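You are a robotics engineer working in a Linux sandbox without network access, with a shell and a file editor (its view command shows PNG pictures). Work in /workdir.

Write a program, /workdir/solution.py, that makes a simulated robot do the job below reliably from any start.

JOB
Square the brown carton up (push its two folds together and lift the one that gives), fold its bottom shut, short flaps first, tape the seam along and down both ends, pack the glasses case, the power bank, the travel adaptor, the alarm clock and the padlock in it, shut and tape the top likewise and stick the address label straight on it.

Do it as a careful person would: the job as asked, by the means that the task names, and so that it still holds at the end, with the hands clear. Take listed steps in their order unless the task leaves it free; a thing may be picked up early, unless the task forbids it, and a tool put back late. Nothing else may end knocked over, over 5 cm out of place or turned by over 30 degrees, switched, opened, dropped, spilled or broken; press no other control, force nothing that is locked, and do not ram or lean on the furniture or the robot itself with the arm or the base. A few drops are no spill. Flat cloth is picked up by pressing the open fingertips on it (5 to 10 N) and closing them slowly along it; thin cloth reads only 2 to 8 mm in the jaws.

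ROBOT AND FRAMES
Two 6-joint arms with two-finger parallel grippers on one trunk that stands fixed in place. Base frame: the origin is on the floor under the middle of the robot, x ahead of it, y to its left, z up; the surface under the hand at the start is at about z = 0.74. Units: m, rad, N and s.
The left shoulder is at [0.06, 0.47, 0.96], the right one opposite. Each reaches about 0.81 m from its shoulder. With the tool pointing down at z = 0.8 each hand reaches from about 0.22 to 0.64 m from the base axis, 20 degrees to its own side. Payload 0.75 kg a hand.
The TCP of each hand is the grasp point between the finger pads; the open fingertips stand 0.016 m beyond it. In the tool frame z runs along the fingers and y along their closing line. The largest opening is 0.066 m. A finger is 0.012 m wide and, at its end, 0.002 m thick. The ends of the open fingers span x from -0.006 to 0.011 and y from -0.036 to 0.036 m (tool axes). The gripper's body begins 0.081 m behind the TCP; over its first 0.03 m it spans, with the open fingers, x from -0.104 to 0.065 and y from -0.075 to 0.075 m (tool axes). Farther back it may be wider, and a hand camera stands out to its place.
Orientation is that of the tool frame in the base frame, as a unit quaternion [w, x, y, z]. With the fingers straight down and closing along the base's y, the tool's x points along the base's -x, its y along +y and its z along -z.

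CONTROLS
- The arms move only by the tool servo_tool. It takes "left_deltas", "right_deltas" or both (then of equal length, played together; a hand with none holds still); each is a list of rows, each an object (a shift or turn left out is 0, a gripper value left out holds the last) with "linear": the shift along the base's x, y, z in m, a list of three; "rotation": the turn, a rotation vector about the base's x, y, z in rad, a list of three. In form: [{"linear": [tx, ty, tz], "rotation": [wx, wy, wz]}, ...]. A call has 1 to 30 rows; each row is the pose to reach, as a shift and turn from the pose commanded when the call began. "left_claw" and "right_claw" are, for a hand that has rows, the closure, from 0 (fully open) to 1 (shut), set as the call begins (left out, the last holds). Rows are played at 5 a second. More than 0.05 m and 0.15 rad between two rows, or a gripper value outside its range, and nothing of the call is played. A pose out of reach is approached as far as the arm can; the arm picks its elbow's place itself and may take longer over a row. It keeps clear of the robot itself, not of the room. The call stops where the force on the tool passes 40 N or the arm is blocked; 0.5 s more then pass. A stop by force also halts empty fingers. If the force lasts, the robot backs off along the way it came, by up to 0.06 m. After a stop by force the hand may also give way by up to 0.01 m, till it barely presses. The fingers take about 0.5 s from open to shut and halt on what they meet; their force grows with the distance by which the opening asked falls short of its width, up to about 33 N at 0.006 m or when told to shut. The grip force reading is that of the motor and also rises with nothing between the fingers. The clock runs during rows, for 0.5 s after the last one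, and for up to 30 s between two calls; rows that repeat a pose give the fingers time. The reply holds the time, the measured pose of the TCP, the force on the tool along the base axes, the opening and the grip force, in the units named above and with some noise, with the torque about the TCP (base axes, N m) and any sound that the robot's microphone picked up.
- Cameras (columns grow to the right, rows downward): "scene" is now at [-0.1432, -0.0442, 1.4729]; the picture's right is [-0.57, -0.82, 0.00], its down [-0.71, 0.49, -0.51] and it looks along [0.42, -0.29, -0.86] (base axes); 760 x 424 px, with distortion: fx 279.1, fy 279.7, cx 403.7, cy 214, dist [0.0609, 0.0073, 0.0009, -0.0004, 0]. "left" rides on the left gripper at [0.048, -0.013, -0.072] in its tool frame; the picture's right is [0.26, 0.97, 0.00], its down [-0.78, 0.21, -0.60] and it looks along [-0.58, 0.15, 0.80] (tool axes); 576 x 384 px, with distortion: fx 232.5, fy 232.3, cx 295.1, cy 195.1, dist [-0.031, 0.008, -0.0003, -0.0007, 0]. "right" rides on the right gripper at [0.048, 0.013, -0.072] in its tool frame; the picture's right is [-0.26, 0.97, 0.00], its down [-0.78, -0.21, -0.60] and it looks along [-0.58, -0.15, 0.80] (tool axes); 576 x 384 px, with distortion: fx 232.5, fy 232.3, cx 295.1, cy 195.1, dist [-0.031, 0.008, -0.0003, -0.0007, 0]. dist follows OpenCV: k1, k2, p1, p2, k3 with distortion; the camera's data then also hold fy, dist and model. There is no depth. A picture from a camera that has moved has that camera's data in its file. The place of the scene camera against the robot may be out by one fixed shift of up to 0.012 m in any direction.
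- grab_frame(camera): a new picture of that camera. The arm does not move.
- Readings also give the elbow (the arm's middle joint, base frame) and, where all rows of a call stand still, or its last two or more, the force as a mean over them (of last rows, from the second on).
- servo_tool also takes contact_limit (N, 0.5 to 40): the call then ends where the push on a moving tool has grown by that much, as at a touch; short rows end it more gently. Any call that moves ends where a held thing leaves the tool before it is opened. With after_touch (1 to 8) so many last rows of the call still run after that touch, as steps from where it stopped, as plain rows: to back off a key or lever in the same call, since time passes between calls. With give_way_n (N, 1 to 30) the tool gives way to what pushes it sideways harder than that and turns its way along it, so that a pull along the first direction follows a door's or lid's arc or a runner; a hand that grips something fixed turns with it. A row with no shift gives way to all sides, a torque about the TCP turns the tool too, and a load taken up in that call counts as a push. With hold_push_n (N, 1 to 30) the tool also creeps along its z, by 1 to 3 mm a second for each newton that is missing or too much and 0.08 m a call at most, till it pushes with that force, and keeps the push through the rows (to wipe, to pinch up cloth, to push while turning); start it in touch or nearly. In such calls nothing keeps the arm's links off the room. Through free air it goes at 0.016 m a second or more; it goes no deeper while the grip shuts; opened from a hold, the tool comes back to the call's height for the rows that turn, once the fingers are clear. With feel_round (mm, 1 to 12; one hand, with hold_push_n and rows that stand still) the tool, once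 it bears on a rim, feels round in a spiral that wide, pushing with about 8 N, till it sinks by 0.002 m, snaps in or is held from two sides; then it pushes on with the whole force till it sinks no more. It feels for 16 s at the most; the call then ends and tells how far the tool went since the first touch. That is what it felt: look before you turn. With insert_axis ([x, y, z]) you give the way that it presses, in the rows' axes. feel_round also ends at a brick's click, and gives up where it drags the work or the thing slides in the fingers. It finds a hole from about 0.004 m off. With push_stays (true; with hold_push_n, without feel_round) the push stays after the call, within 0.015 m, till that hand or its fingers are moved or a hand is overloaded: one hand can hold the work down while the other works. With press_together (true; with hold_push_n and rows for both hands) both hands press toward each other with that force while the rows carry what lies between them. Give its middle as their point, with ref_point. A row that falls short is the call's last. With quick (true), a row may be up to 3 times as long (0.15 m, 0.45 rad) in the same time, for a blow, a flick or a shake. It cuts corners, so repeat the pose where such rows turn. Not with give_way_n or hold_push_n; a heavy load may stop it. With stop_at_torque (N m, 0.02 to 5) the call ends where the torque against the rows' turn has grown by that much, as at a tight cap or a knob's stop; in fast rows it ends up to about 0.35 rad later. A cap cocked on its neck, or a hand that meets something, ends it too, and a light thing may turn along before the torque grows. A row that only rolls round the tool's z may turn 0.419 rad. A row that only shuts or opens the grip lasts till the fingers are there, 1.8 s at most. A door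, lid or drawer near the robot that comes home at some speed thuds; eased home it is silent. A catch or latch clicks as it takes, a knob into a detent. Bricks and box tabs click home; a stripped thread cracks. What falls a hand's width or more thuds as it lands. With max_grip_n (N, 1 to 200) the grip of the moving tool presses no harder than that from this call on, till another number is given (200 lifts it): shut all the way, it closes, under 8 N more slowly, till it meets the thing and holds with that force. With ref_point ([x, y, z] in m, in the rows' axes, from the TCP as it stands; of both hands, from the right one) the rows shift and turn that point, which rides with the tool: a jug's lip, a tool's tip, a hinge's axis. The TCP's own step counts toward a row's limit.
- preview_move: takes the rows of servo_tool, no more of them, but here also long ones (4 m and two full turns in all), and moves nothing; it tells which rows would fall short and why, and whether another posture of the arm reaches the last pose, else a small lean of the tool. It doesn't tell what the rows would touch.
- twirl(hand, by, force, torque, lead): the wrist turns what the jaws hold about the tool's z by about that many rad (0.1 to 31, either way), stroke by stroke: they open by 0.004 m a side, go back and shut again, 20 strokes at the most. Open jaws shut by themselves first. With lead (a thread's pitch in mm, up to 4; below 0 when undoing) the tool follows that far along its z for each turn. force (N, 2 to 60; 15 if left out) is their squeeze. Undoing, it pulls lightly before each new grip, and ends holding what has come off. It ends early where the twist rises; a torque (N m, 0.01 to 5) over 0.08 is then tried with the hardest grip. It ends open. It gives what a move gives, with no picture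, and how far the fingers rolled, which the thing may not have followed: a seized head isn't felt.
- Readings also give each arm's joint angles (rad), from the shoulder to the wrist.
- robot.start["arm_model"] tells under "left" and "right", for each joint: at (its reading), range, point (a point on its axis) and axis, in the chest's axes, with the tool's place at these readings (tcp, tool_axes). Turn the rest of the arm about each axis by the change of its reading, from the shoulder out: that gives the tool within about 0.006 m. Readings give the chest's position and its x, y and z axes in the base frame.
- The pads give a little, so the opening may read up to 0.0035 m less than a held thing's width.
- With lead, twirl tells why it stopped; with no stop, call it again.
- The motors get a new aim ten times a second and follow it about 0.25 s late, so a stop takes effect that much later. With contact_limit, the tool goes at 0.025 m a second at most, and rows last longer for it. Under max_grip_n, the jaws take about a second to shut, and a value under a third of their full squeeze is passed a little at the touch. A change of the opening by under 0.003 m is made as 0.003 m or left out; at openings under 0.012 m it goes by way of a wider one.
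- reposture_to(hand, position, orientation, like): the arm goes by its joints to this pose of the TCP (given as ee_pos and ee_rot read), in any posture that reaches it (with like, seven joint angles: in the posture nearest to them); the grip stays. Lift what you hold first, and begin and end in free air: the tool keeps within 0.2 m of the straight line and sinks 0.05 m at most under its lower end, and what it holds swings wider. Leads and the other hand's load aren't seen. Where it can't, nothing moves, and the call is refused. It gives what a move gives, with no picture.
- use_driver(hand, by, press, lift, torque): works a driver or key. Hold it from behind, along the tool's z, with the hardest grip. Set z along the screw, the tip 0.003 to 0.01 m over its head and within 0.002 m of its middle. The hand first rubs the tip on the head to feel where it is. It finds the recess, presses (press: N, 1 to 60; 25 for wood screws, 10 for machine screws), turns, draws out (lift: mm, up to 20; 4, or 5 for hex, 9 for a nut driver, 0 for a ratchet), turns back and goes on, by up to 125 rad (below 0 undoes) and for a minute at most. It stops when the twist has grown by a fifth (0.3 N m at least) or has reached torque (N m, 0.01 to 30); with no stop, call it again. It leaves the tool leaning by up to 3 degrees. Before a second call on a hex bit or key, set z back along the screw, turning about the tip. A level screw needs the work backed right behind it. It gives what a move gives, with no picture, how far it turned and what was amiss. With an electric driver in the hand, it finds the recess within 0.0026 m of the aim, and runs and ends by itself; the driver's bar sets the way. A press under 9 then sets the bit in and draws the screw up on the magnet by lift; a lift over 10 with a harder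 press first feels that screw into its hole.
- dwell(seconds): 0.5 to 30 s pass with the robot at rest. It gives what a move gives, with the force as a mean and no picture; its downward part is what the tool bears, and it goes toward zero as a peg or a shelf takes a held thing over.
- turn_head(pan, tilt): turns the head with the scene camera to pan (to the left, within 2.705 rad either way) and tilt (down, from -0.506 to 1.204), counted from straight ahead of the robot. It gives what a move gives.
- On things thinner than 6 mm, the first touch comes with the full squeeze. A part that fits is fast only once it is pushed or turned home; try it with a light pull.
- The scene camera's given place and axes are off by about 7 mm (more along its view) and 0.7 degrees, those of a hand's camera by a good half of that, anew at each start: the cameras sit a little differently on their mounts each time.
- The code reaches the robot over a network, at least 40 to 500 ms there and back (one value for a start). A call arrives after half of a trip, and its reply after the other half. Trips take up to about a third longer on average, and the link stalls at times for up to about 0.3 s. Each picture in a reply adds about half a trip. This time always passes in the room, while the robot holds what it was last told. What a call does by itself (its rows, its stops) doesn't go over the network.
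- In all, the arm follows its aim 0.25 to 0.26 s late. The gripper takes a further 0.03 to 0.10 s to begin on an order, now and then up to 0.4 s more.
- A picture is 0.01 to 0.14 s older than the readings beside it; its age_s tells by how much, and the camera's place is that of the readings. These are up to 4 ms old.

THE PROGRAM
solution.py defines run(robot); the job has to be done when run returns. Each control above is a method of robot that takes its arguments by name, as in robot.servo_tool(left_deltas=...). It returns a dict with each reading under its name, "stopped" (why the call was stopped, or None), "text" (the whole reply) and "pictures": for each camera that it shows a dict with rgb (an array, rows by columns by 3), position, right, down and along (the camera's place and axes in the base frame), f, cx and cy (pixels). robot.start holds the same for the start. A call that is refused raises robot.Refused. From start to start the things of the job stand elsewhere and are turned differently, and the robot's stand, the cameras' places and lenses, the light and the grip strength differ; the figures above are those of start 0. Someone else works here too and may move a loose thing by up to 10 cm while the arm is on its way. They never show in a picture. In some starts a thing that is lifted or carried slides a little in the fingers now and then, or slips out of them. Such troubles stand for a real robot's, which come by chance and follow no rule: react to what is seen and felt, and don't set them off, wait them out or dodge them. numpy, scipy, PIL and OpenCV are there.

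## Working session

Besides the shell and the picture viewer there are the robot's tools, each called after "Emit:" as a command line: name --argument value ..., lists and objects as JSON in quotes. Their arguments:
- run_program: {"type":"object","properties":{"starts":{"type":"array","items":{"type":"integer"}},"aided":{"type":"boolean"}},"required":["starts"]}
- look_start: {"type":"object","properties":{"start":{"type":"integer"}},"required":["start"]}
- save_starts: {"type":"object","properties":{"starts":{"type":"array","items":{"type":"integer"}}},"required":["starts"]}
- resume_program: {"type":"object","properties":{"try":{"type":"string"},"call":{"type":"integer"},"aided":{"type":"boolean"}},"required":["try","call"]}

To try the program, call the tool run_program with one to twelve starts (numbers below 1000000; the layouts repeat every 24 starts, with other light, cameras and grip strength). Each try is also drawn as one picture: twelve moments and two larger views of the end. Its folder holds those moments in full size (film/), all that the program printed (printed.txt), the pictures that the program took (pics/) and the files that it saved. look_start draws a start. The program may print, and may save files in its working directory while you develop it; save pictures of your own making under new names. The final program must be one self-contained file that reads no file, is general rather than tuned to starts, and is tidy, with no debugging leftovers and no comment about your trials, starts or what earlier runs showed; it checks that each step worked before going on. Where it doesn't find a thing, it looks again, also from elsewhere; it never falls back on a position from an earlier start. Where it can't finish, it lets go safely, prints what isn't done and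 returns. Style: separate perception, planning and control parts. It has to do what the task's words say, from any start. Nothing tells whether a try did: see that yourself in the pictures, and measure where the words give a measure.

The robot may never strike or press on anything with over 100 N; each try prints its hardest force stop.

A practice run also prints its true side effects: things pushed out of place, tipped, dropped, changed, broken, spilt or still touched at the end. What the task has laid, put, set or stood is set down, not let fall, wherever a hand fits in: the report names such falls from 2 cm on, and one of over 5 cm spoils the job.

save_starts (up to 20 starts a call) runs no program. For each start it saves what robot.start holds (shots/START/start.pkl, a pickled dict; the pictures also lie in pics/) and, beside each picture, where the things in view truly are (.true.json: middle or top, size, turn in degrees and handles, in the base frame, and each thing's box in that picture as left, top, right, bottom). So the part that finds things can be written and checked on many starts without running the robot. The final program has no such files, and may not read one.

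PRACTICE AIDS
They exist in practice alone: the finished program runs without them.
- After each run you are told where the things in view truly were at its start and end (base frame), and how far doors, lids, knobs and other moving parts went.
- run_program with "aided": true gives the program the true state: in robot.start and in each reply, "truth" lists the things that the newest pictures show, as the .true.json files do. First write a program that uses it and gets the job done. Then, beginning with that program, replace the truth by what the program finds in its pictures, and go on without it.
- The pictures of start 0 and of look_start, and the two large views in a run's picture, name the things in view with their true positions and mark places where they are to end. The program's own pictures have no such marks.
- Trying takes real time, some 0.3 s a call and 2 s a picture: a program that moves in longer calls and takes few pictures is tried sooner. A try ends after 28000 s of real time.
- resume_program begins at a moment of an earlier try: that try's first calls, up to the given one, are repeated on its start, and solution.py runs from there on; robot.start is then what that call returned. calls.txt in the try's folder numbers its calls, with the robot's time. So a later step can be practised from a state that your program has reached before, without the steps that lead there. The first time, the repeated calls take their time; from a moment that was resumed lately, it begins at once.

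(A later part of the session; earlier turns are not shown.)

```bash
cd /workdir; cat src/42_motions.py src/44_sites.py
```

```text
# ======================================================================== planning: the hands' poses
#
# These poses are given in the carton's frame: x (W) points away from the robot, y (U) to the left along the seam.
# `end` is +1 for the left short side and -1 for the right; `side` is +1 for the far long side and -1 for the near.

END_OF = {'left': 1, 'right': -1}

# the tube's shear, the push that brings its folds together, and the push down on the fold that rises
SQUARING = ((2, 18, 0), (8, 18, 0), (14, 15, 1), (25, 10, 1.5), (45, 6, 2), (60, 6, 4), (75, 6, 7), (90, 4, 4),
            (105, 5, 6), (116, 3, 7))
# the carton's turn about U and the height of its middle, to stand it up and to turn it over
STANDING_UP = ((0, 0.86), (25, 0.905), (50, 0.925), (75, 0.912), (90, 0.897), (90, 0.883))
TURNING_OVER = ((0, 0.897), (20, 0.928), (45, 0.938), (70, 0.932), (100, 0.905), (130, 0.888), (155, 0.865),
                (180, 0.83), (180, 0.805), (180, 0.785))
# The roller's u and height over the top, the gun's tilt, and its push along U and up: at the places where the tape is
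# pressed on, one after the other, and on the ways through the air that lead to the first place of each face.
TAPE_PLACES = np.array([(-0.1405, -0.03, 50, 5, 0), (-0.1405, -0.005, 47, 5, 0.5)]
                       + [(u, 0.012, np.interp(u, (-0.115, -0.09, 0.02, 0.06, 0.115), (3, -6, -12, -18, -34)), 1.2, -4.5)
                          for u in np.clip(np.linspace(-0.118, 0.118, 12), -0.115, 0.115)]
                       + [(0.1405, -0.006, -63, -6.5, 0), (0.1405, -0.025, -63, -6.5, 0)])
TAPE_LEADS = {0: ((-0.16, 0.035, 35, 0, 0), (-0.16, -0.03, 50, 0, 0), (-0.146, -0.03, 50, 0, 0)),
              2: ((-0.145, 0, 40, 0, 1), (-0.141, 0.021, 25, 0, 0), (-0.116, 0.021, 6, 0.5, 0)),
              14: ((0.124, 0.02, -45, 0, 0), (0.148, 0.017, -58, 0, 0), (0.148, -0.006, -63, 0, 0))}
# each item's lane (far or near) and u in the carton, the end that the hand's camera faces, and the hand's tilt
PLACES = {'glasses case': (-1, -0.043, -1, 0), 'power bank': (1, -0.068, -1, 8), 'travel adaptor': (1, 0.012, 1, 0),
          'alarm clock': (-1, 0.066, 1, 9), 'padlock': (1, 0.066, 1, 9)}
# the fingertips' place along the label, their height and their pitch as they lay it down, far end first
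LAYING = ((-0.03, 0.125, 18), (-0.025, 0.08, 18), (-0.032, 0.055, 24), (-0.041, 0.03, 32), (-0.053, 0.006, 42))
LABEL_SPOT = Frame(-0.047, 0.012, -90)         # on the near flap, along the seam
GUN_GRIP = vec(-0.037, -0.017, -0.007)         # where the TCP lies in the gun's frame
GUN_LEAN, GUN_DROOP = 44, 50                   # the hand's lean toward the handle as it takes the gun, and once it hangs


def on_flat_carton(side, u, frame):
    """An open hand pressed on the flat carton; the farther off that lies, the more it leans toward its shoulder."""
    point = vec(-0.015, u, 0.751)
    reach = frame.world(point) - SHOULDER[side]
    return tip_at(point, tool(heading(reach) - frame.yaw, np.interp(norm(reach[:2]), (0.3, 0.45, 0.7), (85, 70, 42))))


def at_low_fold(back=0.0):
    """The left fingertips on the table against the flat carton's left fold."""
    return tip_at(vec(-0.015, 0.1255 + back, TABLE_Z + 0.002), tool(-68, 51, -90))


LEFT_ASIDE = shifted(at_low_fold(0.08), 0.02 * Z)


def at_rising_fold(shear, back=0.0):
    """The right fingers overhanging the fold that rises."""
    point = vec(-0.015, -0.1215 - 0.1965 * cos(shear) - back, 0.737 + 0.1965 * sin(shear))
    return tip_at(point, tool(90, np.interp(shear, (20, 70, 90, 130), (85, 120, 112, 95))), vec(-0.006, 0, 0.016))


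def raising_fold(shear):
    """Past square the left hand's rail holds the wall back, so that the tube's foot slides to the right."""
    return at_rising_fold(shear, 0.12 * np.tan(rad(max(shear - 88, 0))))


def beside_lying(shear, end, gap=0.0):
    """An open hand on a short wall of the lying tube; the right one comes from above unless its wall overhangs."""
    pose = beside_standing(0.885, end, gap) if shear > 85 else standing_up(0, 0.84, end, gap)
    return shifted(pose, -0.125 / np.tan(rad(shear)) * Y)


def standing_up(angle, z, end, gap=0.0):
    """An open hand on a short wall of the tube, which has been turned up by an angle."""
    T = turn(Y, angle)
    return tip_at(z * Z + T @ vec(0, end * (HALF_U + gap), 0.025), T @ tool(-90 * end, 0, 90 * (end > 0)))


def turning_over(angle, z, end, gap=0.0):
    """An open hand on a short wall; it comes from above before the turn and after it."""
    pitch = np.interp(angle, (0, 45, 120, 180), (-22, 0, 0, 25))
    return tip_at(vec(0, end * (HALF_U + BOARD / 2 + gap), z), turn(Y, 180 - angle) @ tool(-90 * end, pitch))


def beside_standing(top, end, gap=0.0, lean=0):
    """An open hand on a short wall of the standing carton. The left one lies level, or comes from above with a lean.

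    The pads grip only with their end or their +x edge.
    """
    lean = lean if end > 0 else -15
    depth, R = (0.025, turn(Y, lean) @ tool(-90 * end, 46, 180)) if lean else (0.02, tool(-90, 0))
    return tip_at(vec(0, end * (HALF_U + BOARD / 2 + gap), top - depth), R)


def flap_axes(outward, angle):
    """The directions along a flap that is folded in by an angle, and out of its outer face."""
    return cos(angle) * Z - sin(angle) * outward, cos(angle) * outward + sin(angle) * Z


def on_short_flap(end, angle, top, gap=0.0):
    along, out = flap_axes(end * Y, angle)
    point = vec(0, end * HALF_U, top - 1.5 * BOARD) + 0.06 * along + (0.005 + gap) * out
    return tip_at(point, tool(-90 * end, np.interp(angle, (100, 125), (29 if end > 0 else 42, 53))))


def fork(top, height, u=0.0):
    """The open right hand over the gap between the short flaps, with a fingertip for each."""
    return tip_at(vec(-0.005, u, top - BOARD + height), tool(0, 76))


def on_long_flap(side, angle, top, radius, u, gap):
    along, out = flap_axes(side * X, angle)
    return vec(side * HALF_W, u, top - BOARD / 2) + radius * along + gap * out


def pinching(side, angle, top, u=0.103):
    """The left hand's hold on a long flap's left corner."""
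    return tip_at(on_long_flap(side, angle, top, 0.08, u, 0), turn(Y, -side * angle) @ tool(-90, 12))


def pressing_near_flap(angle, top, gap=0.0):
    return tip_at(on_long_flap(-1, angle, top, 0.06, -0.02, 0.005 + gap), tool(0, 60))


def straddling(angle, top, gap=0.0):
    """The open left hand's far finger on the far flap; at 90 degrees it has a finger on each side of the seam."""
    point = on_long_flap(1, angle, top, np.interp(angle, (40, 90), (0.075, 0.066)), 0.052, 0.005 + gap)
    return tip_at(point - 0.0335 * X, tool(-90, 20))


def anchoring(top, gap=0.0):
    """The left hand on the far left corner, out of the gun's way."""
    return tip_at(vec(0.088, 0.112, top + 0.002 + gap), tool(-116, 18))


def holding_way(top, angle=37):
    """All that the left hand does while the seam is taped, from beside the far flap at this angle on."""
    return [shifted(straddling(angle, top, 0.025), 0.06 * Y + 0.02 * Z), straddling(angle, top, 0.025), straddling(angle, top),
            straddling(90, top), anchoring(top, 0.02), anchoring(top)]


def grasping(yaw, pitch, lean, offset, back=0.0):
    """A hold on an item, in the item's frame; the jaws close across its length if yaw is 0 or 180."""
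    R = turn(Z, yaw) @ turn(X, lean) @ tool(0, pitch)
    point, _ = tip_at((TABLE_Z + 0.003 + 0.02 * abs(sin(lean))) * Z, R, vec(0.0037, 0, 0.016 * sin(pitch)))
    return point * (0, 0, 1) - (0.0037 * R[:, 0]) * (1, 1, 0) + offset * X - back * R[:, 2], R


def behind_item(name, way, head, pitch, gap):
    """The shut fingers near the table, a gap from the side of an item that is to be pushed this way in its frame."""
    block = item_block(name, BASE)
    point = block.centre * (1, 1, 0) - way * (abs(way @ block.half) + gap) + (TABLE_Z + 0.007) * Z
    return tip_at(point, tool(head, pitch))


def stowing(name):
    """The right hand's way from over the open carton down to an item's place; it leans to keep off the flaps."""
    lane, u, end, tilt = PLACES[name]
    R = turn(Y, -15 * lane) @ turn(X, tilt * end) @ tool(-90 * end, 90)
    entry = vec(0.024 * lane, end * (0.02 + 0.09 * sin(tilt)), FLOOR)
    point = vec(0.046 * lane, u, FLOOR + 0.028 + ITEMS[name].length / 4 * sin(tilt)) - 0.0037 * R[:, 0]
    return [(entry + 0.245 * Z, R), (entry + 0.08 * Z, R), (point + 0.045 * Z, R), (point, R)]


def gun_in_hand(lean):
    """The hand's axes in the gun's frame."""
    return tool(0, 90 - lean, 180)


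def at_gun(lean=GUN_LEAN, back=0.0):
    """The hold on the gun that lies on the table, in its frame."""
    R = gun_in_hand(lean)
    return GUN_GRIP + GUN_Z * Z + back * unit(1.5 * Z - R[:, 2]), R


def taping(u, height, tilt, top, lean=GUN_DROOP):
    """The pose that puts the gun's roller over the seam's line."""
    ahead = sin(tilt) * Y - cos(tilt) * Z
    gun = np.column_stack([ahead, np.cross(-X, ahead), -X])
    return vec(0, u, top + height) + gun @ (GUN_GRIP - ROLLER), gun @ gun_in_hand(lean)


def taping_way(top):
    return [taping(*step[:3], top) for number, place in enumerate(TAPE_PLACES) for step in (*TAPE_LEADS.get(number, ()), place)]


def tape_lead(number):
    """The steps that bring the roller from high over the seam to a place where a strip begins."""
    u, _, tilt, _, _ = TAPE_PLACES[number]
    face = max(first for first in TAPE_LEADS if first <= number)
    over = np.clip(u, -0.11, 0.11), 0.05, np.clip(tilt, -30, 15), 0, 0
    return [over, *([(u, 0.021, tilt, 0, 0)] if face == 2 else TAPE_LEADS[face])]


def tape_cut(number):
    """The steps that tip the blade into the tape and draw the gun away, after the last place of a strip."""
    u, height, tilt, _, _ = TAPE_PLACES[number]
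    out, tilt = (0.175 * np.sign(u) if height < 0 else u), np.clip(tilt, -30, 35)
    return [(out, height + 0.02 * (height > 0), tilt, 0, 0), (out, 0.06, tilt, 0, 0), (np.clip(u, -0.1, 0), 0.1, 0, 0, 0)]


def on_label(skew, w, z, pitch, back=0.0):
    """The left hand's pinch on the label's near end, in the label's frame, with the fingers askew by an angle."""
    R = turn(Y, pitch) @ tool(skew, 0, -90)
    return tip_at(vec(w + 0.006 * sin(skew), -0.04 * sin(skew), z) - back * turn(Z, skew) @ X, R)


def peeling(skew):
    """The way to the label's end that stands over the feeder, and up with it."""
    return [on_label(skew, -0.047, LABEL_Z + z, 18, back) for z, back in ((0.03, 0.045), (0.003, 0.035), (0, 0), (0.13, 0))]


def laying(skew):
    return LABEL_SPOT.poses(on_label(skew, w, LOW_TOP + z, pitch) for w, z, pitch in LAYING)


def leaving_label(skew):
    return [shifted(laying(skew)[-1], vec(0, back, up)) for back, up in ((0.03, 0), (0.045, 0.003), (0.07, 0.03))]


def dabbing(point, gap=0.0):
    """The shut right fingers on a point of the shut top."""
    return tip_at(vec(*point[:2], LOW_TOP + 0.002 + gap), tool(15, 62))


def label_balls(skew):
    """A ball that fills the label as it hangs from the pinch, in the tool frame."""
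    p, R = on_label(skew, 0, 0, 18)
    return np.r_[(vec(0.04, 0, -0.045) - p) @ R, 0.055][None]


def gun_balls():
    """Balls that fill the held gun, in the tool frame."""
    balls = np.array([(0.04, 0.011, 0, 0.053), (0.105, -0.03, 0, 0.028), (0.135, -0.04, 0, 0.02), (-0.02, -0.017, 0, 0.022),
                      (-0.06, -0.017, 0, 0.02), (-0.1, -0.017, 0, 0.02), (-0.135, -0.017, 0, 0.02)])
    return np.c_[(balls[:, :3] - GUN_GRIP) @ gun_in_hand(GUN_DROOP), balls[:, 3]]


# ======================================================================== planning: where the carton is worked on

class Stage:
    """What one stage of the work needs: the hands' motions, and room and table for the carton, in its frame."""

    def __init__(self, motions, body, feet):
        self.motions = [(side, *stacked(filled_in(poses, 0.04, 0.16))) for side, poses in motions]
        self.body, self.feet = body, np.array([(w, u, TABLE_Z) for w, u in feet]).reshape(-1, 3)

    def __add__(self, other):
        both = Stage([], np.r_[self.body, other.body], np.r_[self.feet, other.feet][:, :2])
        both.motions = self.motions + other.motions
        return both

    def rate(self, sites, table, blocks, floor=-0.5):
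        """For sites (x, y, yaw), how well the stage can be done there: 1 is amply, 0 barely."""
        R, origin = about(2, rad(sites[:, 2])), np.c_[sites[:, :2], np.zeros(len(sites))]
        feet = origin[:, None] + self.feet @ R.swapaxes(1, 2)
        score = on_table(table, feet).min(1) / 0.02
        live = score > floor
        body = origin[live, None] + self.body @ R[live].swapaxes(1, 2)
        score[live] = np.minimum(score[live], np.min([block.distance(body).min(1) for block in blocks], 0) / 0.02)
        for clear in (False, True):
            for side, p, axes in self.motions:
                live = score > floor
                room, paths = best_postures(side, origin[live, None] + p @ R[live].swapaxes(1, 2), R[live, None] @ axes)
                rating = clearance(side, paths, hand_balls(), blocks).min(1) / 0.015 if clear else room / 0.15
                score[live] = np.minimum(score[live], rating)
        return score

    def swept(self, site):
        """Balls (x, y, z, radius) that the carton and the arms pass through at a site."""
        balls = [np.c_[site.world(self.body), np.full(len(self.body), 0.015)]]
        for side, p, axes in self.motions:
            centres, radii = arm_balls(side, best_postures(side, site.world(p), site.R @ axes)[1], hand_balls())
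            balls.append(np.c_[centres.reshape(-1, 3), np.tile(radii, len(centres))])
        return np.concatenate(balls)


def on_table(table, points):
    """How far points lie within the table's edges."""
    return -Block(BASE, table[:2], table[2:4], (0, 2)).distance(points)


def slab(w, u, z, step=0.03):
    """Points that fill a level rectangle."""
    ws, us = (np.linspace(low, high, int((high - low) / step) + 2) for low, high in (w, u))
    return np.array([(a, b, z) for a in ws for b in us])


FOOTPRINT = slab((-0.102, 0.102), (-0.129, 0.129), TABLE_Z + 0.01)
FLAT_PRINT = slab((-0.148, 0.148), (-0.32, 0.13), TABLE_Z + 0.01)
TUBE_HULL = np.r_[tuple(slab((-0.148, 0.148), (-0.129, 0.129), z) for z in (-0.102, 0, 0.102))]
HALF_SHUT_HULL = np.r_[tuple(slab((-0.102, 0.102), (-0.129, 0.129), z) for z in (-0.157, -0.06, 0.04))]
STANDING_FEET = ((-0.06, -0.12), (-0.06, 0.12))


def sliding_stage(hold):
    return Stage([(side, [hold(end, gap) for gap in (0.035, 0)]) for side, end in END_OF.items()], FOOTPRINT, ())


def squaring_stage():
    rising = [at_rising_fold(2, 0.02)] + [raising_fold(shear) for shear, _, _ in SQUARING] + [at_rising_fold(140, 0.06)]
    motions = [('left', [shifted(at_low_fold(0.02), 0.04 * Z), at_low_fold(), LEFT_ASIDE]), ('right', rising)]
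    motions += [(side, [shifted(standing_up(*step, end), -0.06 * Y) for step in ((0, 0.84),) + STANDING_UP[:2]])
                for side, end in END_OF.items()]
    return Stage(motions, FLAT_PRINT, ((-0.06, -0.32), (-0.06, 0.14)))


def standing_up_stage():
    return Stage([(side, [standing_up(*step, end) for step in STANDING_UP] + [standing_up(*STANDING_UP[-1], end, 0.03)])
                  for side, end in END_OF.items()], FOOTPRINT, STANDING_FEET)


def closing_stage(top):
    motions = [(side, [on_short_flap(end, 0, top, 0.03)] + [on_short_flap(end, angle, top) for angle in (0, 60, most)])
               for side, end, most in (('left', 1, 100), ('right', -1, 118))]
    motions += [('left', [pinching(side, 0, top, 0.15)] + [pinching(side, angle, top) for angle in (0, 40, 78)])
                for side in (1, -1)]
    motions += [('right', [fork(top, 0.1), fork(top, 0)])]
    return Stage(motions, FOOTPRINT, ((-0.07, -0.11), (-0.07, 0.11))) + sliding_stage(partial(beside_standing, top))


def taping_stage(top):
    motions = [('right', taping_way(top) + [taping(0.165, -0.037, -35, top)]), ('left', holding_way(top)),
               ('right', [pressing_near_flap(40, top, 0.04), pressing_near_flap(90, top)])]
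    feet = ((-0.09, 0), (-0.03, 0.06)) if top == HIGH_TOP else ((-0.05, -0.02), (-0.04, 0.06))
    return Stage(motions, FOOTPRINT, feet) + sliding_stage(partial(beside_standing, top))


def gun_stage():
    return Stage([('right', [at_gun(back=0.08), at_gun(), at_gun(GUN_DROOP)])], slab((-0.15, 0.16), (-0.06, 0.06), GUN_Z), ())


def turning_stage():
    return Stage([(side, [turning_over(*TURNING_OVER[0], end, 0.03)] + [turning_over(*step, end) for step in TURNING_OVER])
                  for side, end in END_OF.items()], FOOTPRINT, STANDING_FEET)


def packing_stage():
    return Stage([('right', stowing(name)) for name in ITEMS], FOOTPRINT, STANDING_FEET)


class LabellingStage(Stage):
    """The left hand comes to the label as far askew as it needs to, and the carton has to keep out of its way."""

    def __init__(self, label):
        options = {skew: best_postures('left', *stacked(filled_in(label.poses(peeling(skew))))) for skew in range(0, -45, -5)}
        self.skew = max(options, key=lambda skew: min(options[skew][0], 0.2) + skew / 400)
        self.at_feeder = arm_balls('left', options[self.skew][1], hand_balls(MAX_OPENING / 2))
        dabs = [dabbing(LABEL_SPOT.at(w, u, 0), gap) for w, u, gap in ((0.06, 0.03, 0.05), (0.06, 0.03, 0), (-0.06, -0.03, 0))]
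        super().__init__([('left', laying(self.skew) + leaving_label(self.skew)), ('right', dabs)], FOOTPRINT, STANDING_FEET)
        self.motions += sliding_stage(partial(beside_standing, LOW_TOP, lean=-15)).motions

    def rate(self, sites, table, blocks, floor=-0.5):
        score, (centres, radii) = super().rate(sites, table, blocks, floor), self.at_feeder
        for number in np.flatnonzero(score > floor):
            carton = Block(Frame(*sites[number]), (-0.102, 0.102), (-0.129, 0.129), (0, LOW_TOP))
            score[number] = min(score[number], (carton.distance(centres) - radii).min() / 0.003)
        return score


SITES = np.stack(np.meshgrid(np.arange(0.3, 0.58, 0.01), np.arange(-0.42, -0.05, 0.015), np.arange(-10, 55, 4)), -1)


def choose_site(stage, table, blocks, near):
    """The best site for a stage, also if the carton is a little off it; among ample ones, the nearest to a frame."""
    sites = SITES.reshape(-1, 3)
    for floor in (0.3, -0.5, -9):
        score = np.maximum(stage.rate(sites, table, blocks, floor), floor).reshape(SITES.shape[:-1])
        if score.max() > floor + 0.5:
            break
    merit = np.minimum(score, 1) + np.minimum(minimum_filter(score, 3), 0.7)
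    return Frame(*sites[np.argmax(merit.ravel() - 2 * norm((sites - near.numbers) * (1, 1, 0.003), axis=1))])


def plan_sites(table, blocks, flat, label):
    """For each stage of the work, the stage and a site that is near to the neighbouring stage's."""
    right_of_middle = Frame(0.42, -0.27, 25)
    plan = {}
    for name, stage, near in (('tape bottom', taping_stage(HIGH_TOP), right_of_middle),
                              ('shut bottom', closing_stage(HIGH_TOP), 'tape bottom'),
                              ('stand up', standing_up_stage(), 'shut bottom'), ('square', squaring_stage(), flat),
                              ('turn over', turning_stage(), 'tape bottom'),
                              ('pack', turning_stage() + packing_stage(), Frame(0.42, -0.3, 12)),
                              ('tape top', taping_stage(LOW_TOP), right_of_middle),
                              ('shut top', closing_stage(LOW_TOP), 'tape top'), ('label', LabellingStage(label), 'tape top')):
        plan[name] = stage, choose_site(stage, table, blocks, plan[near][1] if near in plan else near)
    return plan


def frames_between(a, b, count):
    ends = np.array([a.numbers, (b.x, b.y, a.yaw + wrap(b.yaw - a.yaw))])
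    return [Frame(*values) for values in np.linspace(*ends, count)]


def plan_slide(start, goal, body, table, blocks):
    """Frames along which a carton with these body points slides past the blocks."""
    halfway = frames_between(start, goal, 3)[1]

    def way(bend):
        middle = Frame(*(halfway.numbers + bend))
        return frames_between(start, middle, 4) + frames_between(middle, goal, 4)[1:]

    def merit(bend):
        points = np.array([frame.world(body) for frame in way(bend)[1:]])
        room = min(min(block.distance(points).min() for block in blocks), halfway.x + bend[0] - table[0] - 0.05)
        return min(room, 0.02) - 0.05 * norm(bend * (1, 1, 0.003))

    swing = wrap(goal.yaw - start.yaw) / 2
    return way(max(np.array(list(product((0, -0.025, -0.05), (0, -0.03, 0.03), (0, -swing, swing)))), key=merit))


def rate_motion(side, poses, blocks):
    """How well an arm reaches along poses, and how clear it keeps of the blocks: 1 is amply, 0 barely."""
    room, path = best_postures(side, *stacked(filled_in(poses, 0.04, 0.16)))
    return vec(room / 0.15, clearance(side, path, hand_balls(), blocks).min() / 0.015)


def choose_hold(holds, frames, blocks):
    """The first hold(end, gap) with which both arms have room to take the carton through frames, or else the best."""
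    def rating(hold):
        ways = {side: [frames[0].pose(hold(end, 0.035)), *(frame.pose(hold(end, 0)) for frame in frames),
                       frames[-1].pose(hold(end, 0.035))] for side, end in END_OF.items()}
        return sum(min(0.6, *rate_motion(side, way, blocks)) for side, way in ways.items())

    return max(holds, key=rating)


def plan_turn(start, goal, steps, hold, body, blocks):
    """How to turn the carton through steps (angle, height) on its way between two frames, clear of the blocks.

    body(angle) gives its points about the hands' axis. Gives a rating, the frames and the steps.
    """
    angles, heights = np.transpose(steps)
    progress = (angles - angles[0]) / (angles[-1] - angles[0])
    bulge = np.minimum(1.5 * np.sin(np.pi * progress), 1)
    straight = start.numbers + np.outer(progress, frames_between(start, goal, 2)[1].numbers - start.numbers)

    def way(back, aside, lift):
        frames = [Frame(*numbers).moved(-back * part, -aside * part) for numbers, part in zip(straight, bulge)]
        lifted = np.c_[angles, heights + lift * bulge]
        marks = np.c_[[frame.numbers for frame in frames], lifted]
        marks = np.linspace(marks[:-1], marks[1:], 3, axis=1).reshape(-1, 5)[1:-1]
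        points = np.array([Frame(*mark[:3]).world(body(mark[3]) + mark[4] * Z) for mark in marks])
        ratings = [1, min(block.distance(points).min() for block in blocks) / 0.02]
        for side, end in END_OF.items():
            poses = [frame.pose(hold(*step, end)) for frame, step in zip(frames, lifted)]
            ratings += list(rate_motion(side, poses, blocks) + (0, 0.3))
        return min(ratings) + 0.2 * np.minimum(ratings, 1).mean() - 2 * norm((back, aside, lift)), frames, lifted

    return max((way(*bend) for bend in product((0, 0.02, 0.04, 0.06), (0, 0.03, -0.03), (0, 0.02, 0.04))),
               key=lambda result: result[0])


def plan_flat_slide(start, goal, table, blocks):
    """The legs of the flat carton's way, each as its frames and the hands' poses on it.

    One hand cannot turn the carton. It presses in the middle, and only brings it to where both hands reach it.
    """
    askew = Frame(goal.x, goal.y, start.yaw)
    both = {side: on_flat_carton(side, u, frames_between(askew, goal, 3)[1]) for side, u in zip(SIDES, (0.095, -0.17))}
    stage = Stage([(side, [shifted(pose, 0.04 * Z), pose]) for side, pose in both.items()], FLAT_PRINT, ((-0.05, -0.097),))
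    shifts = np.array(list(product(np.arange(-0.05, 0.09, 0.01), np.arange(-0.06, 0.07, 0.01), [0])))
    merit = np.minimum(stage.rate(askew.numbers + shifts, table, blocks, -9), 1.2) - 5 * norm(shifts, axis=1)
    middle = Frame(*(askew.numbers + shifts[np.argmax(merit)]))
    direct, first, second = (plan_slide(a, b, FLAT_PRINT, table, blocks) for a, b in ((start, goal), (start, middle), (middle, goal)))
    if start.gap(middle)[0] < 0.02 or all(best_postures('left', *stacked([frame.pose(shifted(both['left'], rise * Z)) for frame in direct]))[0] > 0.05
                                          for rise in (0, 0.04)):
        return [(direct, both)]
    return [(first, {'right': on_flat_carton('right', -0.03, first[3])}), (second, both)]
```

```bash
cd /workdir; cat src/25_things.py src/55_bench.py src/34_finding.py; cat dev/core.py dev/ed.py dev/build
```

```text
# ======================================================================== the things

BOARD = 0.0035
INNER_U, INNER_W = 0.25, 0.195                 # the carton's inside, along the seam and across it
HALF_U, HALF_W = (INNER_U + BOARD) / 2, (INNER_W + BOARD) / 2
HALF_HEIGHT, FLAP = 0.0485, 0.099
HIGH_TOP = 0.9363                              # the shut face while the carton stands on its open flaps
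LOW_TOP = 0.8398                               # and while it stands on its shut bottom
FLOOR = TABLE_Z + 2 * BOARD
# places (u, depth under the top) that the tape has to cover, from the right end wall over the seam to the left one
SEAM = np.array([(-0.1285, 0.031), (-0.1285, 0.012)] + [(u, 0) for u in np.linspace(-0.116, 0.116, 12)]
                + [(0.1285, 0.012), (0.1285, 0.031)])

Item = namedtuple('Item', 'length width height rounding')
ITEMS = {'glasses case': Item(0.14, 0.052, 0.034, 0.008), 'power bank': Item(0.092, 0.048, 0.022, 0.005),
         'travel adaptor': Item(0.048, 0.048, 0.038, 0.004), 'alarm clock': Item(0.056, 0.054, 0.025, 0.004),
         'padlock': Item(0.037, 0.038, 0.018, 0.002)}
SHACKLE = 0.027                                # how far it stands out of the padlock's body, along W

GUN_Z = 0.769                                  # the gun's middle plane while it lies on its side
GUN_MASS, GUN_CENTRE = 0.37, vec(0.03, 0, 0)
ROLLER, ROLLER_RADIUS = vec(0.143, -0.048, 0), 0.012
LABEL_Z, LABEL_LENGTH, LABEL_WIDTH = 0.815, 0.13, 0.092


def tube(shear, upper=(0, 0, 0, 0), lower=(0, 0, 0, 0)):
    """The carton's walls and flaps, with the tube's axis along z and the long walls along y.

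    shear is the angle of the short walls (90 is square). The flaps' angles (0 is open, 90 shut, None left out)
    come in the order near, left, far, right.
    """
    across = INNER_W * vec(sin(shear), -cos(shear), 0)
    ring = np.array([-INNER_U * Y, INNER_U * Y, INNER_U * Y + 2 * across, 2 * across - INNER_U * Y]) / 2 - across / 2
    panels = []
    for wall in range(4):
        a, b = ring[wall], ring[(wall + 1) % 4]
        along, half = unit(b - a), norm(b - a) / 2
        out = np.cross(Z, along)
        middle, hinge = (a + b + BOARD * out) / 2, HALF_HEIGHT - BOARD * (wall % 2)
        panels.append(middle + brick((-half, half), (-BOARD / 2, BOARD / 2), (-hinge, hinge)) @ [along, out, Z])
        for end, angle in ((Z, upper[wall]), (-Z, lower[wall])):
            if angle is not None:
                axes = [along, cos(angle) * out + sin(angle) * end, cos(angle) * end - sin(angle) * out]
                flap = brick((0.003 - half, half - 0.003), (-BOARD / 2, BOARD / 2), (0, FLAP))
                panels.append(middle + hinge * end + flap @ axes)
    return panels


def lying_carton(frame, shear):
    """The panels of the tube that lies on a long wall, whose middle is the frame's origin."""
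    centre = vec(0, -INNER_W / 2 * cos(shear), TABLE_Z + BOARD + INNER_W / 2 * sin(shear))
    return [frame.world(centre + panel @ [Z, Y, -X]) for panel in tube(shear)]


def standing_carton(frame, top, upper=(0, 0, 0, 0), shear=90):
    """The panels of the carton that stands round the frame's origin, with its upper creases below this top."""
    lower = (0, 0, 0, 0) if top == HIGH_TOP else (90, None, 90, None)
    return [frame.world(panel + (top - BOARD / 2 - HALF_HEIGHT) * Z) for panel in tube(shear, upper, lower)]


def open_carton_block(frame):
    return Block(frame, (-0.105, 0.105), (-0.132, 0.132), (0, LOW_TOP + FLAP + 0.005))


def item_solid(name):
    length, width, height, rounding = ITEMS[name]
    return brick((-length / 2, length / 2), (-width / 2, width / 2), (TABLE_Z, TABLE_Z + height), rounding)


def item_block(name, frame):
    length, width, height, _ = ITEMS[name]
    return Block(frame, (-length / 2, length / 2 + SHACKLE * (name == 'padlock')), (-width / 2, width / 2), (0, TABLE_Z + height))


def gun_solids():
    """The gun's handle and roll. Its x runs from handle to roll, its z along the roll's axis."""
    return [brick((-0.15, -0.025), (-0.028, -0.006), (-0.017, 0.017), 0.005), drum(0.04, 0.011, 0.055, (-0.024, 0.0245))]


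def tape_solids():
    """The tape on the gun: the roll, the free span, and the turn round the roller."""
    span = np.array([(x, y + d, z) for x, y in ((0.0872, 0.035), (0.1323, -0.0534)) for d in (0, 0.001) for z in (-0.024, 0.024)])
    return [gun_solids()[1], span, drum(*ROLLER[:2], ROLLER_RADIUS, (-0.024, 0.024))]


def gun_blocks(frame):
    return {'gun': Block(frame, (-0.02, 0.157), (-0.062, 0.066), (0, 0.797)),
            'gun handle': Block(frame, (-0.152, 0), (-0.03, -0.004), (0, 0.788))}


def label_solid(z):
    return brick((-LABEL_LENGTH / 2, LABEL_LENGTH / 2), (-LABEL_WIDTH / 2, LABEL_WIDTH / 2), (z, z + 0.0005))


def feeder_block(label):
    return Block(label, (-LABEL_LENGTH / 2, 0.08), (-0.06, 0.06), (0, LABEL_Z + 0.002))


# ======================================================================== what is known of the bench

class Bench:
    """Keeps track of the table and the things on it from pictures, and tells the rig what is in its way."""

    def __init__(self, rig):
        self.rig = rig
        self.tints = {}                # how each camera renders the table top
        self.table = None
        self.overview = None           # the scene camera's latest picture
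        self.places = {}               # the frames of the carton, the gun, the label and the items on the table

    def look(self, camera='scene'):
        view = self.rig.look(camera)
        if camera not in self.tints:
            self.tints[camera] = table_colour([view])
        view.table_colour = self.tints[camera]
        if camera == 'scene':
            self.overview = view
        return view

    def note(self, name, frame, solids=None):
        """Record where a thing is; None if it has left the table. The carton's size comes from its solids."""
        if name == 'carton':
            corners = frame.local(np.concatenate(solids))
            blocks = {name: Block(frame, *np.c_[corners.min(0), corners.max(0)])}
        else:
            shape = {'gun': gun_blocks, 'label': lambda f: {'feeder': feeder_block(f)}}
            blocks = shape.get(name, lambda f: {name: item_block(name, f)})(frame or BASE)
        self.places[name] = frame
        self.rig.blocks.update(blocks)
        if frame is None:
            for key in blocks:
                del self.rig.blocks[key]

    def blocks(self, *without):
        return ROBOT_BODY + [block for name, block in self.rig.blocks.items() if name not in ('table', *without)]

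    def fixed_blocks(self):
        return self.blocks('carton', *ITEMS)

    def loose_blocks(self, without):
        return [block for name, block in self.rig.blocks.items() if name in ITEMS and name != without]

    def area(self, near=None, reach=0.14):
        """The part of the table that is searched: all in front of the card, or what lies round a frame."""
        whole = vec(self.table[0] + 0.005, 0.78, self.table[2] + 0.01, self.table[3] - 0.005)
        if near is None:
            return whole
        return np.clip(vec(near.x - reach, near.x + reach, near.y - reach, near.y + reach), whole[[0, 0, 2, 2]], whole[[1, 1, 3, 3]])

    def find(self, name, view, near=None):
        if name == 'carton':
            return find_flat_carton(view, self.table)
        if name == 'gun':
            return find_gun(view, self.area(near, 0.3))
        if name == 'label':
            return find_label(view, LABEL_Z, self.area(near, 0.2))
        cover = [block for key, block in self.rig.blocks.items() if key in ('feeder', 'card') and view.side is None]
        return find_item(view, name, self.area(near, 0.11 + ITEMS[name].length / 2), cover)

    def refind(self, name, view):
        """Look for a thing, first round its last place. That was seen from closer by, so it stands if it is near."""
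        last = self.places[name]
        frame = self.find(name, view, last) or self.find(name, view)
        return last if frame and last and name in ITEMS and frame.gap(last)[0] < 0.025 else frame

    def in_view(self, *blocks):
        """Which of SPOTS the scene camera sees, past the robot, the feeder, the carton and these blocks."""
        view, blocks = self.overview, [self.rig.blocks['feeder'], self.rig.blocks['carton'], *blocks]
        points = SPOTS * (1, 1, 0) + (TABLE_Z + 0.015) * Z + 0.025 * np.array([X, -X, Y, -Y])[:, None]
        return (in_sight(view.position, points, blocks) & ~view.shows(is_dark, points)).all(0)

    def survey(self, view):
        """Note everything in a picture of the bench as it is set out; gives the names of what it does not show."""
        for name in ('carton', 'gun', 'label', *ITEMS):
            frame = self.find(name, view)
            if frame:
                self.note(name, frame, lying_carton(frame, 2))
            if frame and name == 'label':
                self.rig.blocks['card'] = find_card(view, self.table, frame) or self.rig.blocks['card']
        return [name for name in ('carton', 'gun', 'label', *ITEMS) if name not in self.places]

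    def calibrate(self, scene, hands):
        """Correct the arms and cameras by these pictures; whether the result agrees with them."""
        for side, views in hands.items():
            self.tints[side] = table_colour(views)
            for view in views:
                view.table_colour = self.tints[side]
        things = {name: (self.places[name], item_solid(name)[None], ITEM_LOOKS[name][0], is_dark) for name in ITEMS}
        things['label'] = self.places['label'], label_solid(LABEL_Z)[None], either(is_white, is_green), is_purple
        things['carton'] = self.places['carton'], np.array(lying_carton(BASE, 2)), is_board, is_dark
        calibration = Calibration(scene, hands, self.table, things)
        if calibration.solve() < 0.65:
            return False
        self.table, self.rig.scene_error = calibration.values['table'], calibration.values['scene']
        for side in hands:
            self.rig.arms[side].recalibrate(calibration.values[side, 'offsets'], calibration.values[side, 'mount'])
        return True

    def fit_carton(self, shape, guesses, spread):
        """Fit shape(frame, *rest) from each guess (x, y, yaw, *rest), note the best fit and give its rest."""
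        def solids(values):
            return shape(Frame(*values[:3]), *values[3:])

        def best_of(starts):
            fits = [fit([view], solids, start, spread, is_board, (16, 10, 6, 3, 2)) for start in starts]
            return max(fits, key=lambda result: coverage(view, solids(result[0])) + 200 * result[1])

        view = self.look()
        values, share = best_of(guesses)
        if share < 0.5:
            likeliest = sorted(guesses, key=lambda guess: -coverage(view, solids(guess)))[:4]
            values, share = best_of([values] + [slid_onto_board(view, solids, guess) for guess in likeliest])
        if share < 0.25:
            raise Trouble('the carton is not to be made out')
        self.note('carton', Frame(*values[:3]), solids(values))
        return values[3:]


# ======================================================================== perception: finding things

# for each item: its colour, one that it shows at least in part, and one that it never shows
ITEM_LOOKS = {'glasses case': (is_purple, is_purple, is_green), 'power bank': (is_navy_or_its_gloss, is_navy, is_green),
              'travel adaptor': (is_white_or_shaded, is_white, is_green),
              'alarm clock': (either(is_green, is_white, is_pale_green), is_green, is_purple),
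              'padlock': (either(is_brass, is_board), is_brass, is_red_or_orange)}


def morphed(mask, kind, width):
    """A mask with its gaps closed or its strips removed, up to a width in cells."""
    disc = cv2.getStructuringElement(cv2.MORPH_ELLIPSE, (int(width) | 1,) * 2)
    return cv2.morphologyEx(mask.astype(np.uint8), kind, disc, borderType=cv2.BORDER_CONSTANT, borderValue=0) > 0


def patches(view, colour, z, area, step=0.003, closing=0.0, opening=0.006):
    """The patches of a colour on the level z, without gaps and strips up to a width; largest first, as points."""
    grid = level_grid(area[:2], area[2:], z, step)
    mask = morphed(morphed(view.shows(colour, grid), cv2.MORPH_CLOSE, closing / step), cv2.MORPH_OPEN, opening / step)
    _, labels, stats, _ = cv2.connectedComponentsWithStats(mask.astype(np.uint8), connectivity=4)
    return [grid[labels == 1 + i] for i in np.argsort(-stats[1:, cv2.CC_STAT_AREA])[:30]]


def rectangle(points):
    """The least rectangle round some points: a frame with W along its longer side, its length and its width."""
    centre, (a, b), angle = cv2.minAreaRect(points[:, :2].astype(np.float32))
    return Frame(*centre, angle + 90 * (b > a)), max(a, b), min(a, b)


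def find_table(view):
    """The table's edges: least and most x, least and most y, and its turn."""
    parts = patches(view, is_table, TABLE_Z, (0.1, 1.4, -1.4, 0.8), 0.005)
    points = np.concatenate([part for part in parts if len(part) > 0.15 * len(parts[0])])
    low, high = np.percentile(points, (0.3, 99.7), axis=0)
    return vec(low[0], high[0], low[1], high[1], 0)


def find_flat_carton(view, table):
    """The frame of the flat carton, or None."""
    area = table[0] + 0.012, 0.8, table[2] + 0.02, table[3] - 0.02
    for points in patches(view, is_board, TABLE_Z + 0.01, area, 0.004, 0.02, 0.16)[:2]:
        middle = rectangle(points)[0]
        guess = Frame(middle.x, middle.y, wrap(middle.yaw - 90, 180)).moved(u=INNER_W / 2)
        frame, share = place([view], lying_carton(BASE, 2), guess, is_board, (0.03, 0.03, 8), reaches=(12, 8, 4, 2))
        if share > 0.4:
            return frame
    return None


def place(views, solids, guess, colour, spread=(0.02, 0.02, 20), **options):
    """Fit solids that stand in a frame; gives the frame and the share of their contour that agrees."""
    values, share = fit(views, lambda v: [Frame(*v).world(solid) for solid in solids], (guess.x, guess.y, guess.yaw),
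                        spread, colour, **options)
    return Frame(*values), share


def pixels_for(view, length, point):
    return length * view.focal[0] / norm(point - view.position)


def footprints(view, colour, area, height, step):
    """A grid on the table, with 1 where a thing of this colour and height may stand, -1 where not, 0 if unseen."""
    grid = level_grid(area[:2], area[2:], TABLE_Z, step)
    pixels = view.project(grid + np.multiply.outer((0.15, 0.5, 0.85), height * Z)[:, None, None])
    values, inside = view.colours(pixels), view.inside(pixels)
    own = np.array([morphed(level, cv2.MORPH_CLOSE, 0.012 / step) for level in colour(*values) & inside])
    return grid, np.where((inside & ~own & ~is_dark(*values)).any(0), -1, own.mean(0) ** 0.5).astype(np.float32)


def find_item(view, name, area, cover=(), step=0.003):
    """The frame of an item within this area of the table, but not behind the blocks `cover`; or None."""
    item, (colour, telltale, rival) = ITEMS[name], ITEM_LOOKS[name]
    grid, own = footprints(view, colour, area, item.height, step)
    telling, rivalling = (view.shows(c, grid + 0.6 * item.height * Z).astype(np.float32) for c in (telltale, rival))
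    telling[own == 0] = 0.5
    allowed = in_sight(view.position, grid + item.height * Z, cover)
    extent = step * (int(item.length / 2 / step) + 8.5)
    window = level_grid((step / 2 - extent, extent), (step / 2 - extent, extent), 0, step)
    best = 0.35, None
    for yaw in range(0, 180 if item.length > 1.5 * item.width else 90, 10):
        beyond = (np.abs(Frame(0, 0, yaw).local(window)[..., :2]) - (item.length / 2, item.width / 2)).max(-1)
        inner, ring = (part / part.sum() for part in (beyond < 0, (beyond > 0.003) & (beyond < 0.012)))
        score = allowed * (cv2.filter2D(own, -1, inner - ring) / 2 + np.minimum(cv2.filter2D(own, -1, inner) - 0.3, 0)
                           + np.minimum(3 * cv2.filter2D(telling - 3 * rivalling, -1, inner) - 0.5, 0))
        if score.max() > best[0]:
            best = score.max(), Frame(*grid.reshape(-1, 3)[score.argmax(), :2], yaw)
    if best[1] is None:
        return None
    guess = toward_shackle(view, best[1]) if name == 'padlock' else best[1]
    reach = max(pixels_for(view, 0.015, guess.at(0, 0, TABLE_Z)), 4)
    return place([view], [item_solid(name)], guess, colour, (0.012, 0.012, 8), reaches=np.geomspace(reach, 2, 5))[0]


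def shows_inside(view, name, carton):
    """Whether a view from above shows an item's colour in the open carton."""
    floor = carton.world(level_grid((-0.09, 0.09), (-0.115, 0.115), FLOOR + 0.02, 0.003))
    colour = is_white_or_shaded if name == 'travel adaptor' else ITEM_LOOKS[name][1]
    return morphed(view.shows(colour, floor), cv2.MORPH_OPEN, 3).sum() > 30


def toward_shackle(view, body):
    """The padlock's frame, turned so that W points to the steel beside its body."""
    shackle = level_grid((0.027, 0.043), (-0.012, 0.013), TABLE_Z + 0.01, 0.003).reshape(-1, 3)
    frames = [body.moved(yaw=yaw) for yaw in range(0, 360, 5)]
    r, b, light = view.colours(view.project(np.array([frame.world(shackle) for frame in frames])))
    steel = np.where((r > 0.3) | (r < 0) | (np.abs(b + 0.15) > 0.25) | (light < -1.1), 0, r - b).mean(1)
    return frames[np.argmax(sum(np.roll(steel, shift) for shift in range(-2, 3)))]


def find_gun(view, area):
    """The frame of the tape gun that lies on its side, or None."""
    found, colour = [(None, 0.33)], either(is_red_or_orange, is_tape)
    for points in patches(view, is_red_or_orange, GUN_Z + 0.01, area, closing=0.03)[:2]:
        centre = points.mean(0)
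        axis = np.linalg.svd(points - centre, full_matrices=False)[2][0]
        for way in (axis, -axis):
            guess = Frame(*centre[:2], heading(way) - 10).moved(w=-0.005)
            reach = max(pixels_for(view, 0.015, centre), 8)
            found.append(place([view], [solid + GUN_Z * Z for solid in gun_solids()], guess, colour,
                               reaches=(reach, reach / 2, 3, 2)))
    return max(found, key=lambda result: result[1])[0]


def find_roller(view, roller, axes):
    """Where the roller of the held gun is, given about where it should be and the gun's axes; or None."""
    def shape(values):
        return [roller + values[:3] + (solid - ROLLER) @ (axes @ spin(values[3:])).T for solid in tape_solids()]

    values, share = fit([view], shape, np.zeros(6), (0.008,) * 3 + (0.02, 0.05, 0.02), is_tape_or_its_rim, (8, 6, 4, 3, 2))
    return roller + values[:3] if share > 0.25 else None


def find_seam(view, frame, top):
    """The frame of the shut carton, set onto the dark line between its long flaps and its right edge; or None."""
    frames = [frame.moved(w, 0, yaw) for w in np.arange(-0.02, 0.02, 0.001) for yaw in np.arange(-4, 4.1, 0.4)]
    strip = level_grid((-0.006, 0.007), (-0.115, 0.04), top, 0.006)
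    light = view.colours(view.project(np.array([f.world(strip) for f in frames])))[2]
    darkness = np.clip(np.minimum(light[:, 0], light[:, 2]) - light[:, 1], -0.05, 0.3).mean(1)
    if darkness.max() < 0.04:
        return None
    seam = frames[darkness.argmax()]
    face = brick((-HALF_W, HALF_W), (-HALF_U, HALF_U), (top - BOARD, top))
    return seam.moved(u=fit([view], lambda v: [seam.moved(u=v[0]).world(face)], [0], [0.01], is_board, (6, 3, 2))[0][0])


def shows_tape(view, frame, top, number, turned=0):
    """Whether a place of the seam is yellower than the board beside it; the tall carton may be turned over by an angle."""
    u, depth = SEAM[number]
    w, middle = np.arange(-0.08, 0.081, 0.004), (TABLE_Z + top) / 2 * Z
    points = middle + (np.outer(w, X) + (0, u, top - depth) - middle) @ turn(Y, turned)
    r, b, light = view.colours(view.project(frame.world(points)))
    seen = either(is_board, is_tape)(r, b, light)
    strip, beside = (r - b)[seen & (np.abs(w) < 0.015)], (r - b)[seen & (np.abs(w) > 0.035)]
    return len(strip) > 1 and len(beside) > 1 and np.median(strip) - np.median(beside) > 0.22


def find_label(view, z, area):
    """The frame of the label on the level z, with W along it and away from the robot; or None."""
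    found, paper = [(None, 0.4)], either(is_white, is_green)
    for points in patches(view, paper, z, area, closing=0.012)[:4]:
        guess, length, width = rectangle(points)
        if 0.7 < length / LABEL_LENGTH < 1.3 and 0.7 < width / LABEL_WIDTH < 1.3:
            found.append(place([view], [label_solid(z)], Frame(guess.x, guess.y, wrap(guess.yaw, 180)), paper,
                               cover=is_purple))
    return max(found, key=lambda result: result[1])[0]


def shows_label(view, frame):
    """Whether the label lies in this frame on its feeder."""
    points = frame.world(level_grid((-0.02, 0.05), (-0.035, 0.036), LABEL_Z, 0.005))
    return view.shows(either(is_white_or_shaded, is_green), points).mean() > 0.3


def find_card(view, table, label):
    """A block round the card that stands at the back of the table, or None."""
    feeder = label.world(brick((-0.08, 0.09), (-0.07, 0.07), (TABLE_Z, LABEL_Z + 0.01)))
    for points in patches(view, is_white, TABLE_Z, (0.6, 1.0, table[2] + 0.1, table[3] - 0.1), closing=0.02)[:1]:
        points = points[np.isinf(entry_depth(feeder, view.position, points - view.position))]
        if len(points) > 1000:
            corners = points[ConvexHull(points[:, :2]).vertices]
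            edges = np.roll(corners, -1, 0) - corners
            foot = np.argmax(-edges[:, 1] - np.abs(edges[:, 0]))
            frame = Frame(*corners[foot, :2], heading(edges[foot]) + 90)
            w, u, _ = frame.local(points).T
            return Block(frame, (-0.005, 0.15), (u[w < 0.04].min() - 0.01, u[w < 0.04].max() + 0.01), (0, 1.02))
    return None


"dev access to the src parts, with logging and resume"
import glob,os,sys,pickle,time
import numpy as np
np.set_printoptions(precision=4,suppress=True,linewidth=160)
for _f in sorted(glob.glob('/workdir/src/*.py')): exec(compile(open(_f).read(),_f,'exec'))
exec(compile(open('/workdir/dev/hooks.py').read(),'/workdir/dev/hooks.py','exec'))
def sub(f,a,b,n=1):
    import glob
    f=glob.glob('/workdir/src/'+f+'*')[0]; s=open(f).read(); assert a in s,(f,a); open(f,'w').write(s.replace(a,b) if n==0 else s.replace(a,b,n))
def redef(f,name,new):
    "replace a top-level def/class or a method"
    import glob,re
    f=glob.glob('/workdir/src/'+f+'*')[0]; L=open(f).read().split('\n')
    i=[k for k,l in enumerate(L) if re.match(r'\s*(def|class) '+name+r'\b',l)][0]; ind=len(L[i])-len(L[i].lstrip()); j=i+1
    while j<len(L) and (not L[j].strip() or len(L[j])-len(L[j].lstrip())>ind): j+=1
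    while not L[j-1].strip(): j-=1
    if not new:
        while j<len(L) and not L[j].strip(): j+=1
    open(f,'w').write('\n'.join(L[:i]+(new.strip('\n').split('\n') if new else [])+L[j:]))
#!/bin/bash
# dev/build : the final program ; dev/build dev : the dev script
cd /workdir
if [ "$1" = dev ]; then printf "import sys; sys.path.insert(0,'/workdir/dev')\nfrom core import *\ndef run(robot): whole(robot${2:+,$2})\n" > solution.py
else python3 - <<'P'
import glob
open('solution.py','w').write('\n\n\n'.join(open(f).read().strip('\n') for f in sorted(glob.glob('src/*.py')))+'\n')
P
fi
```

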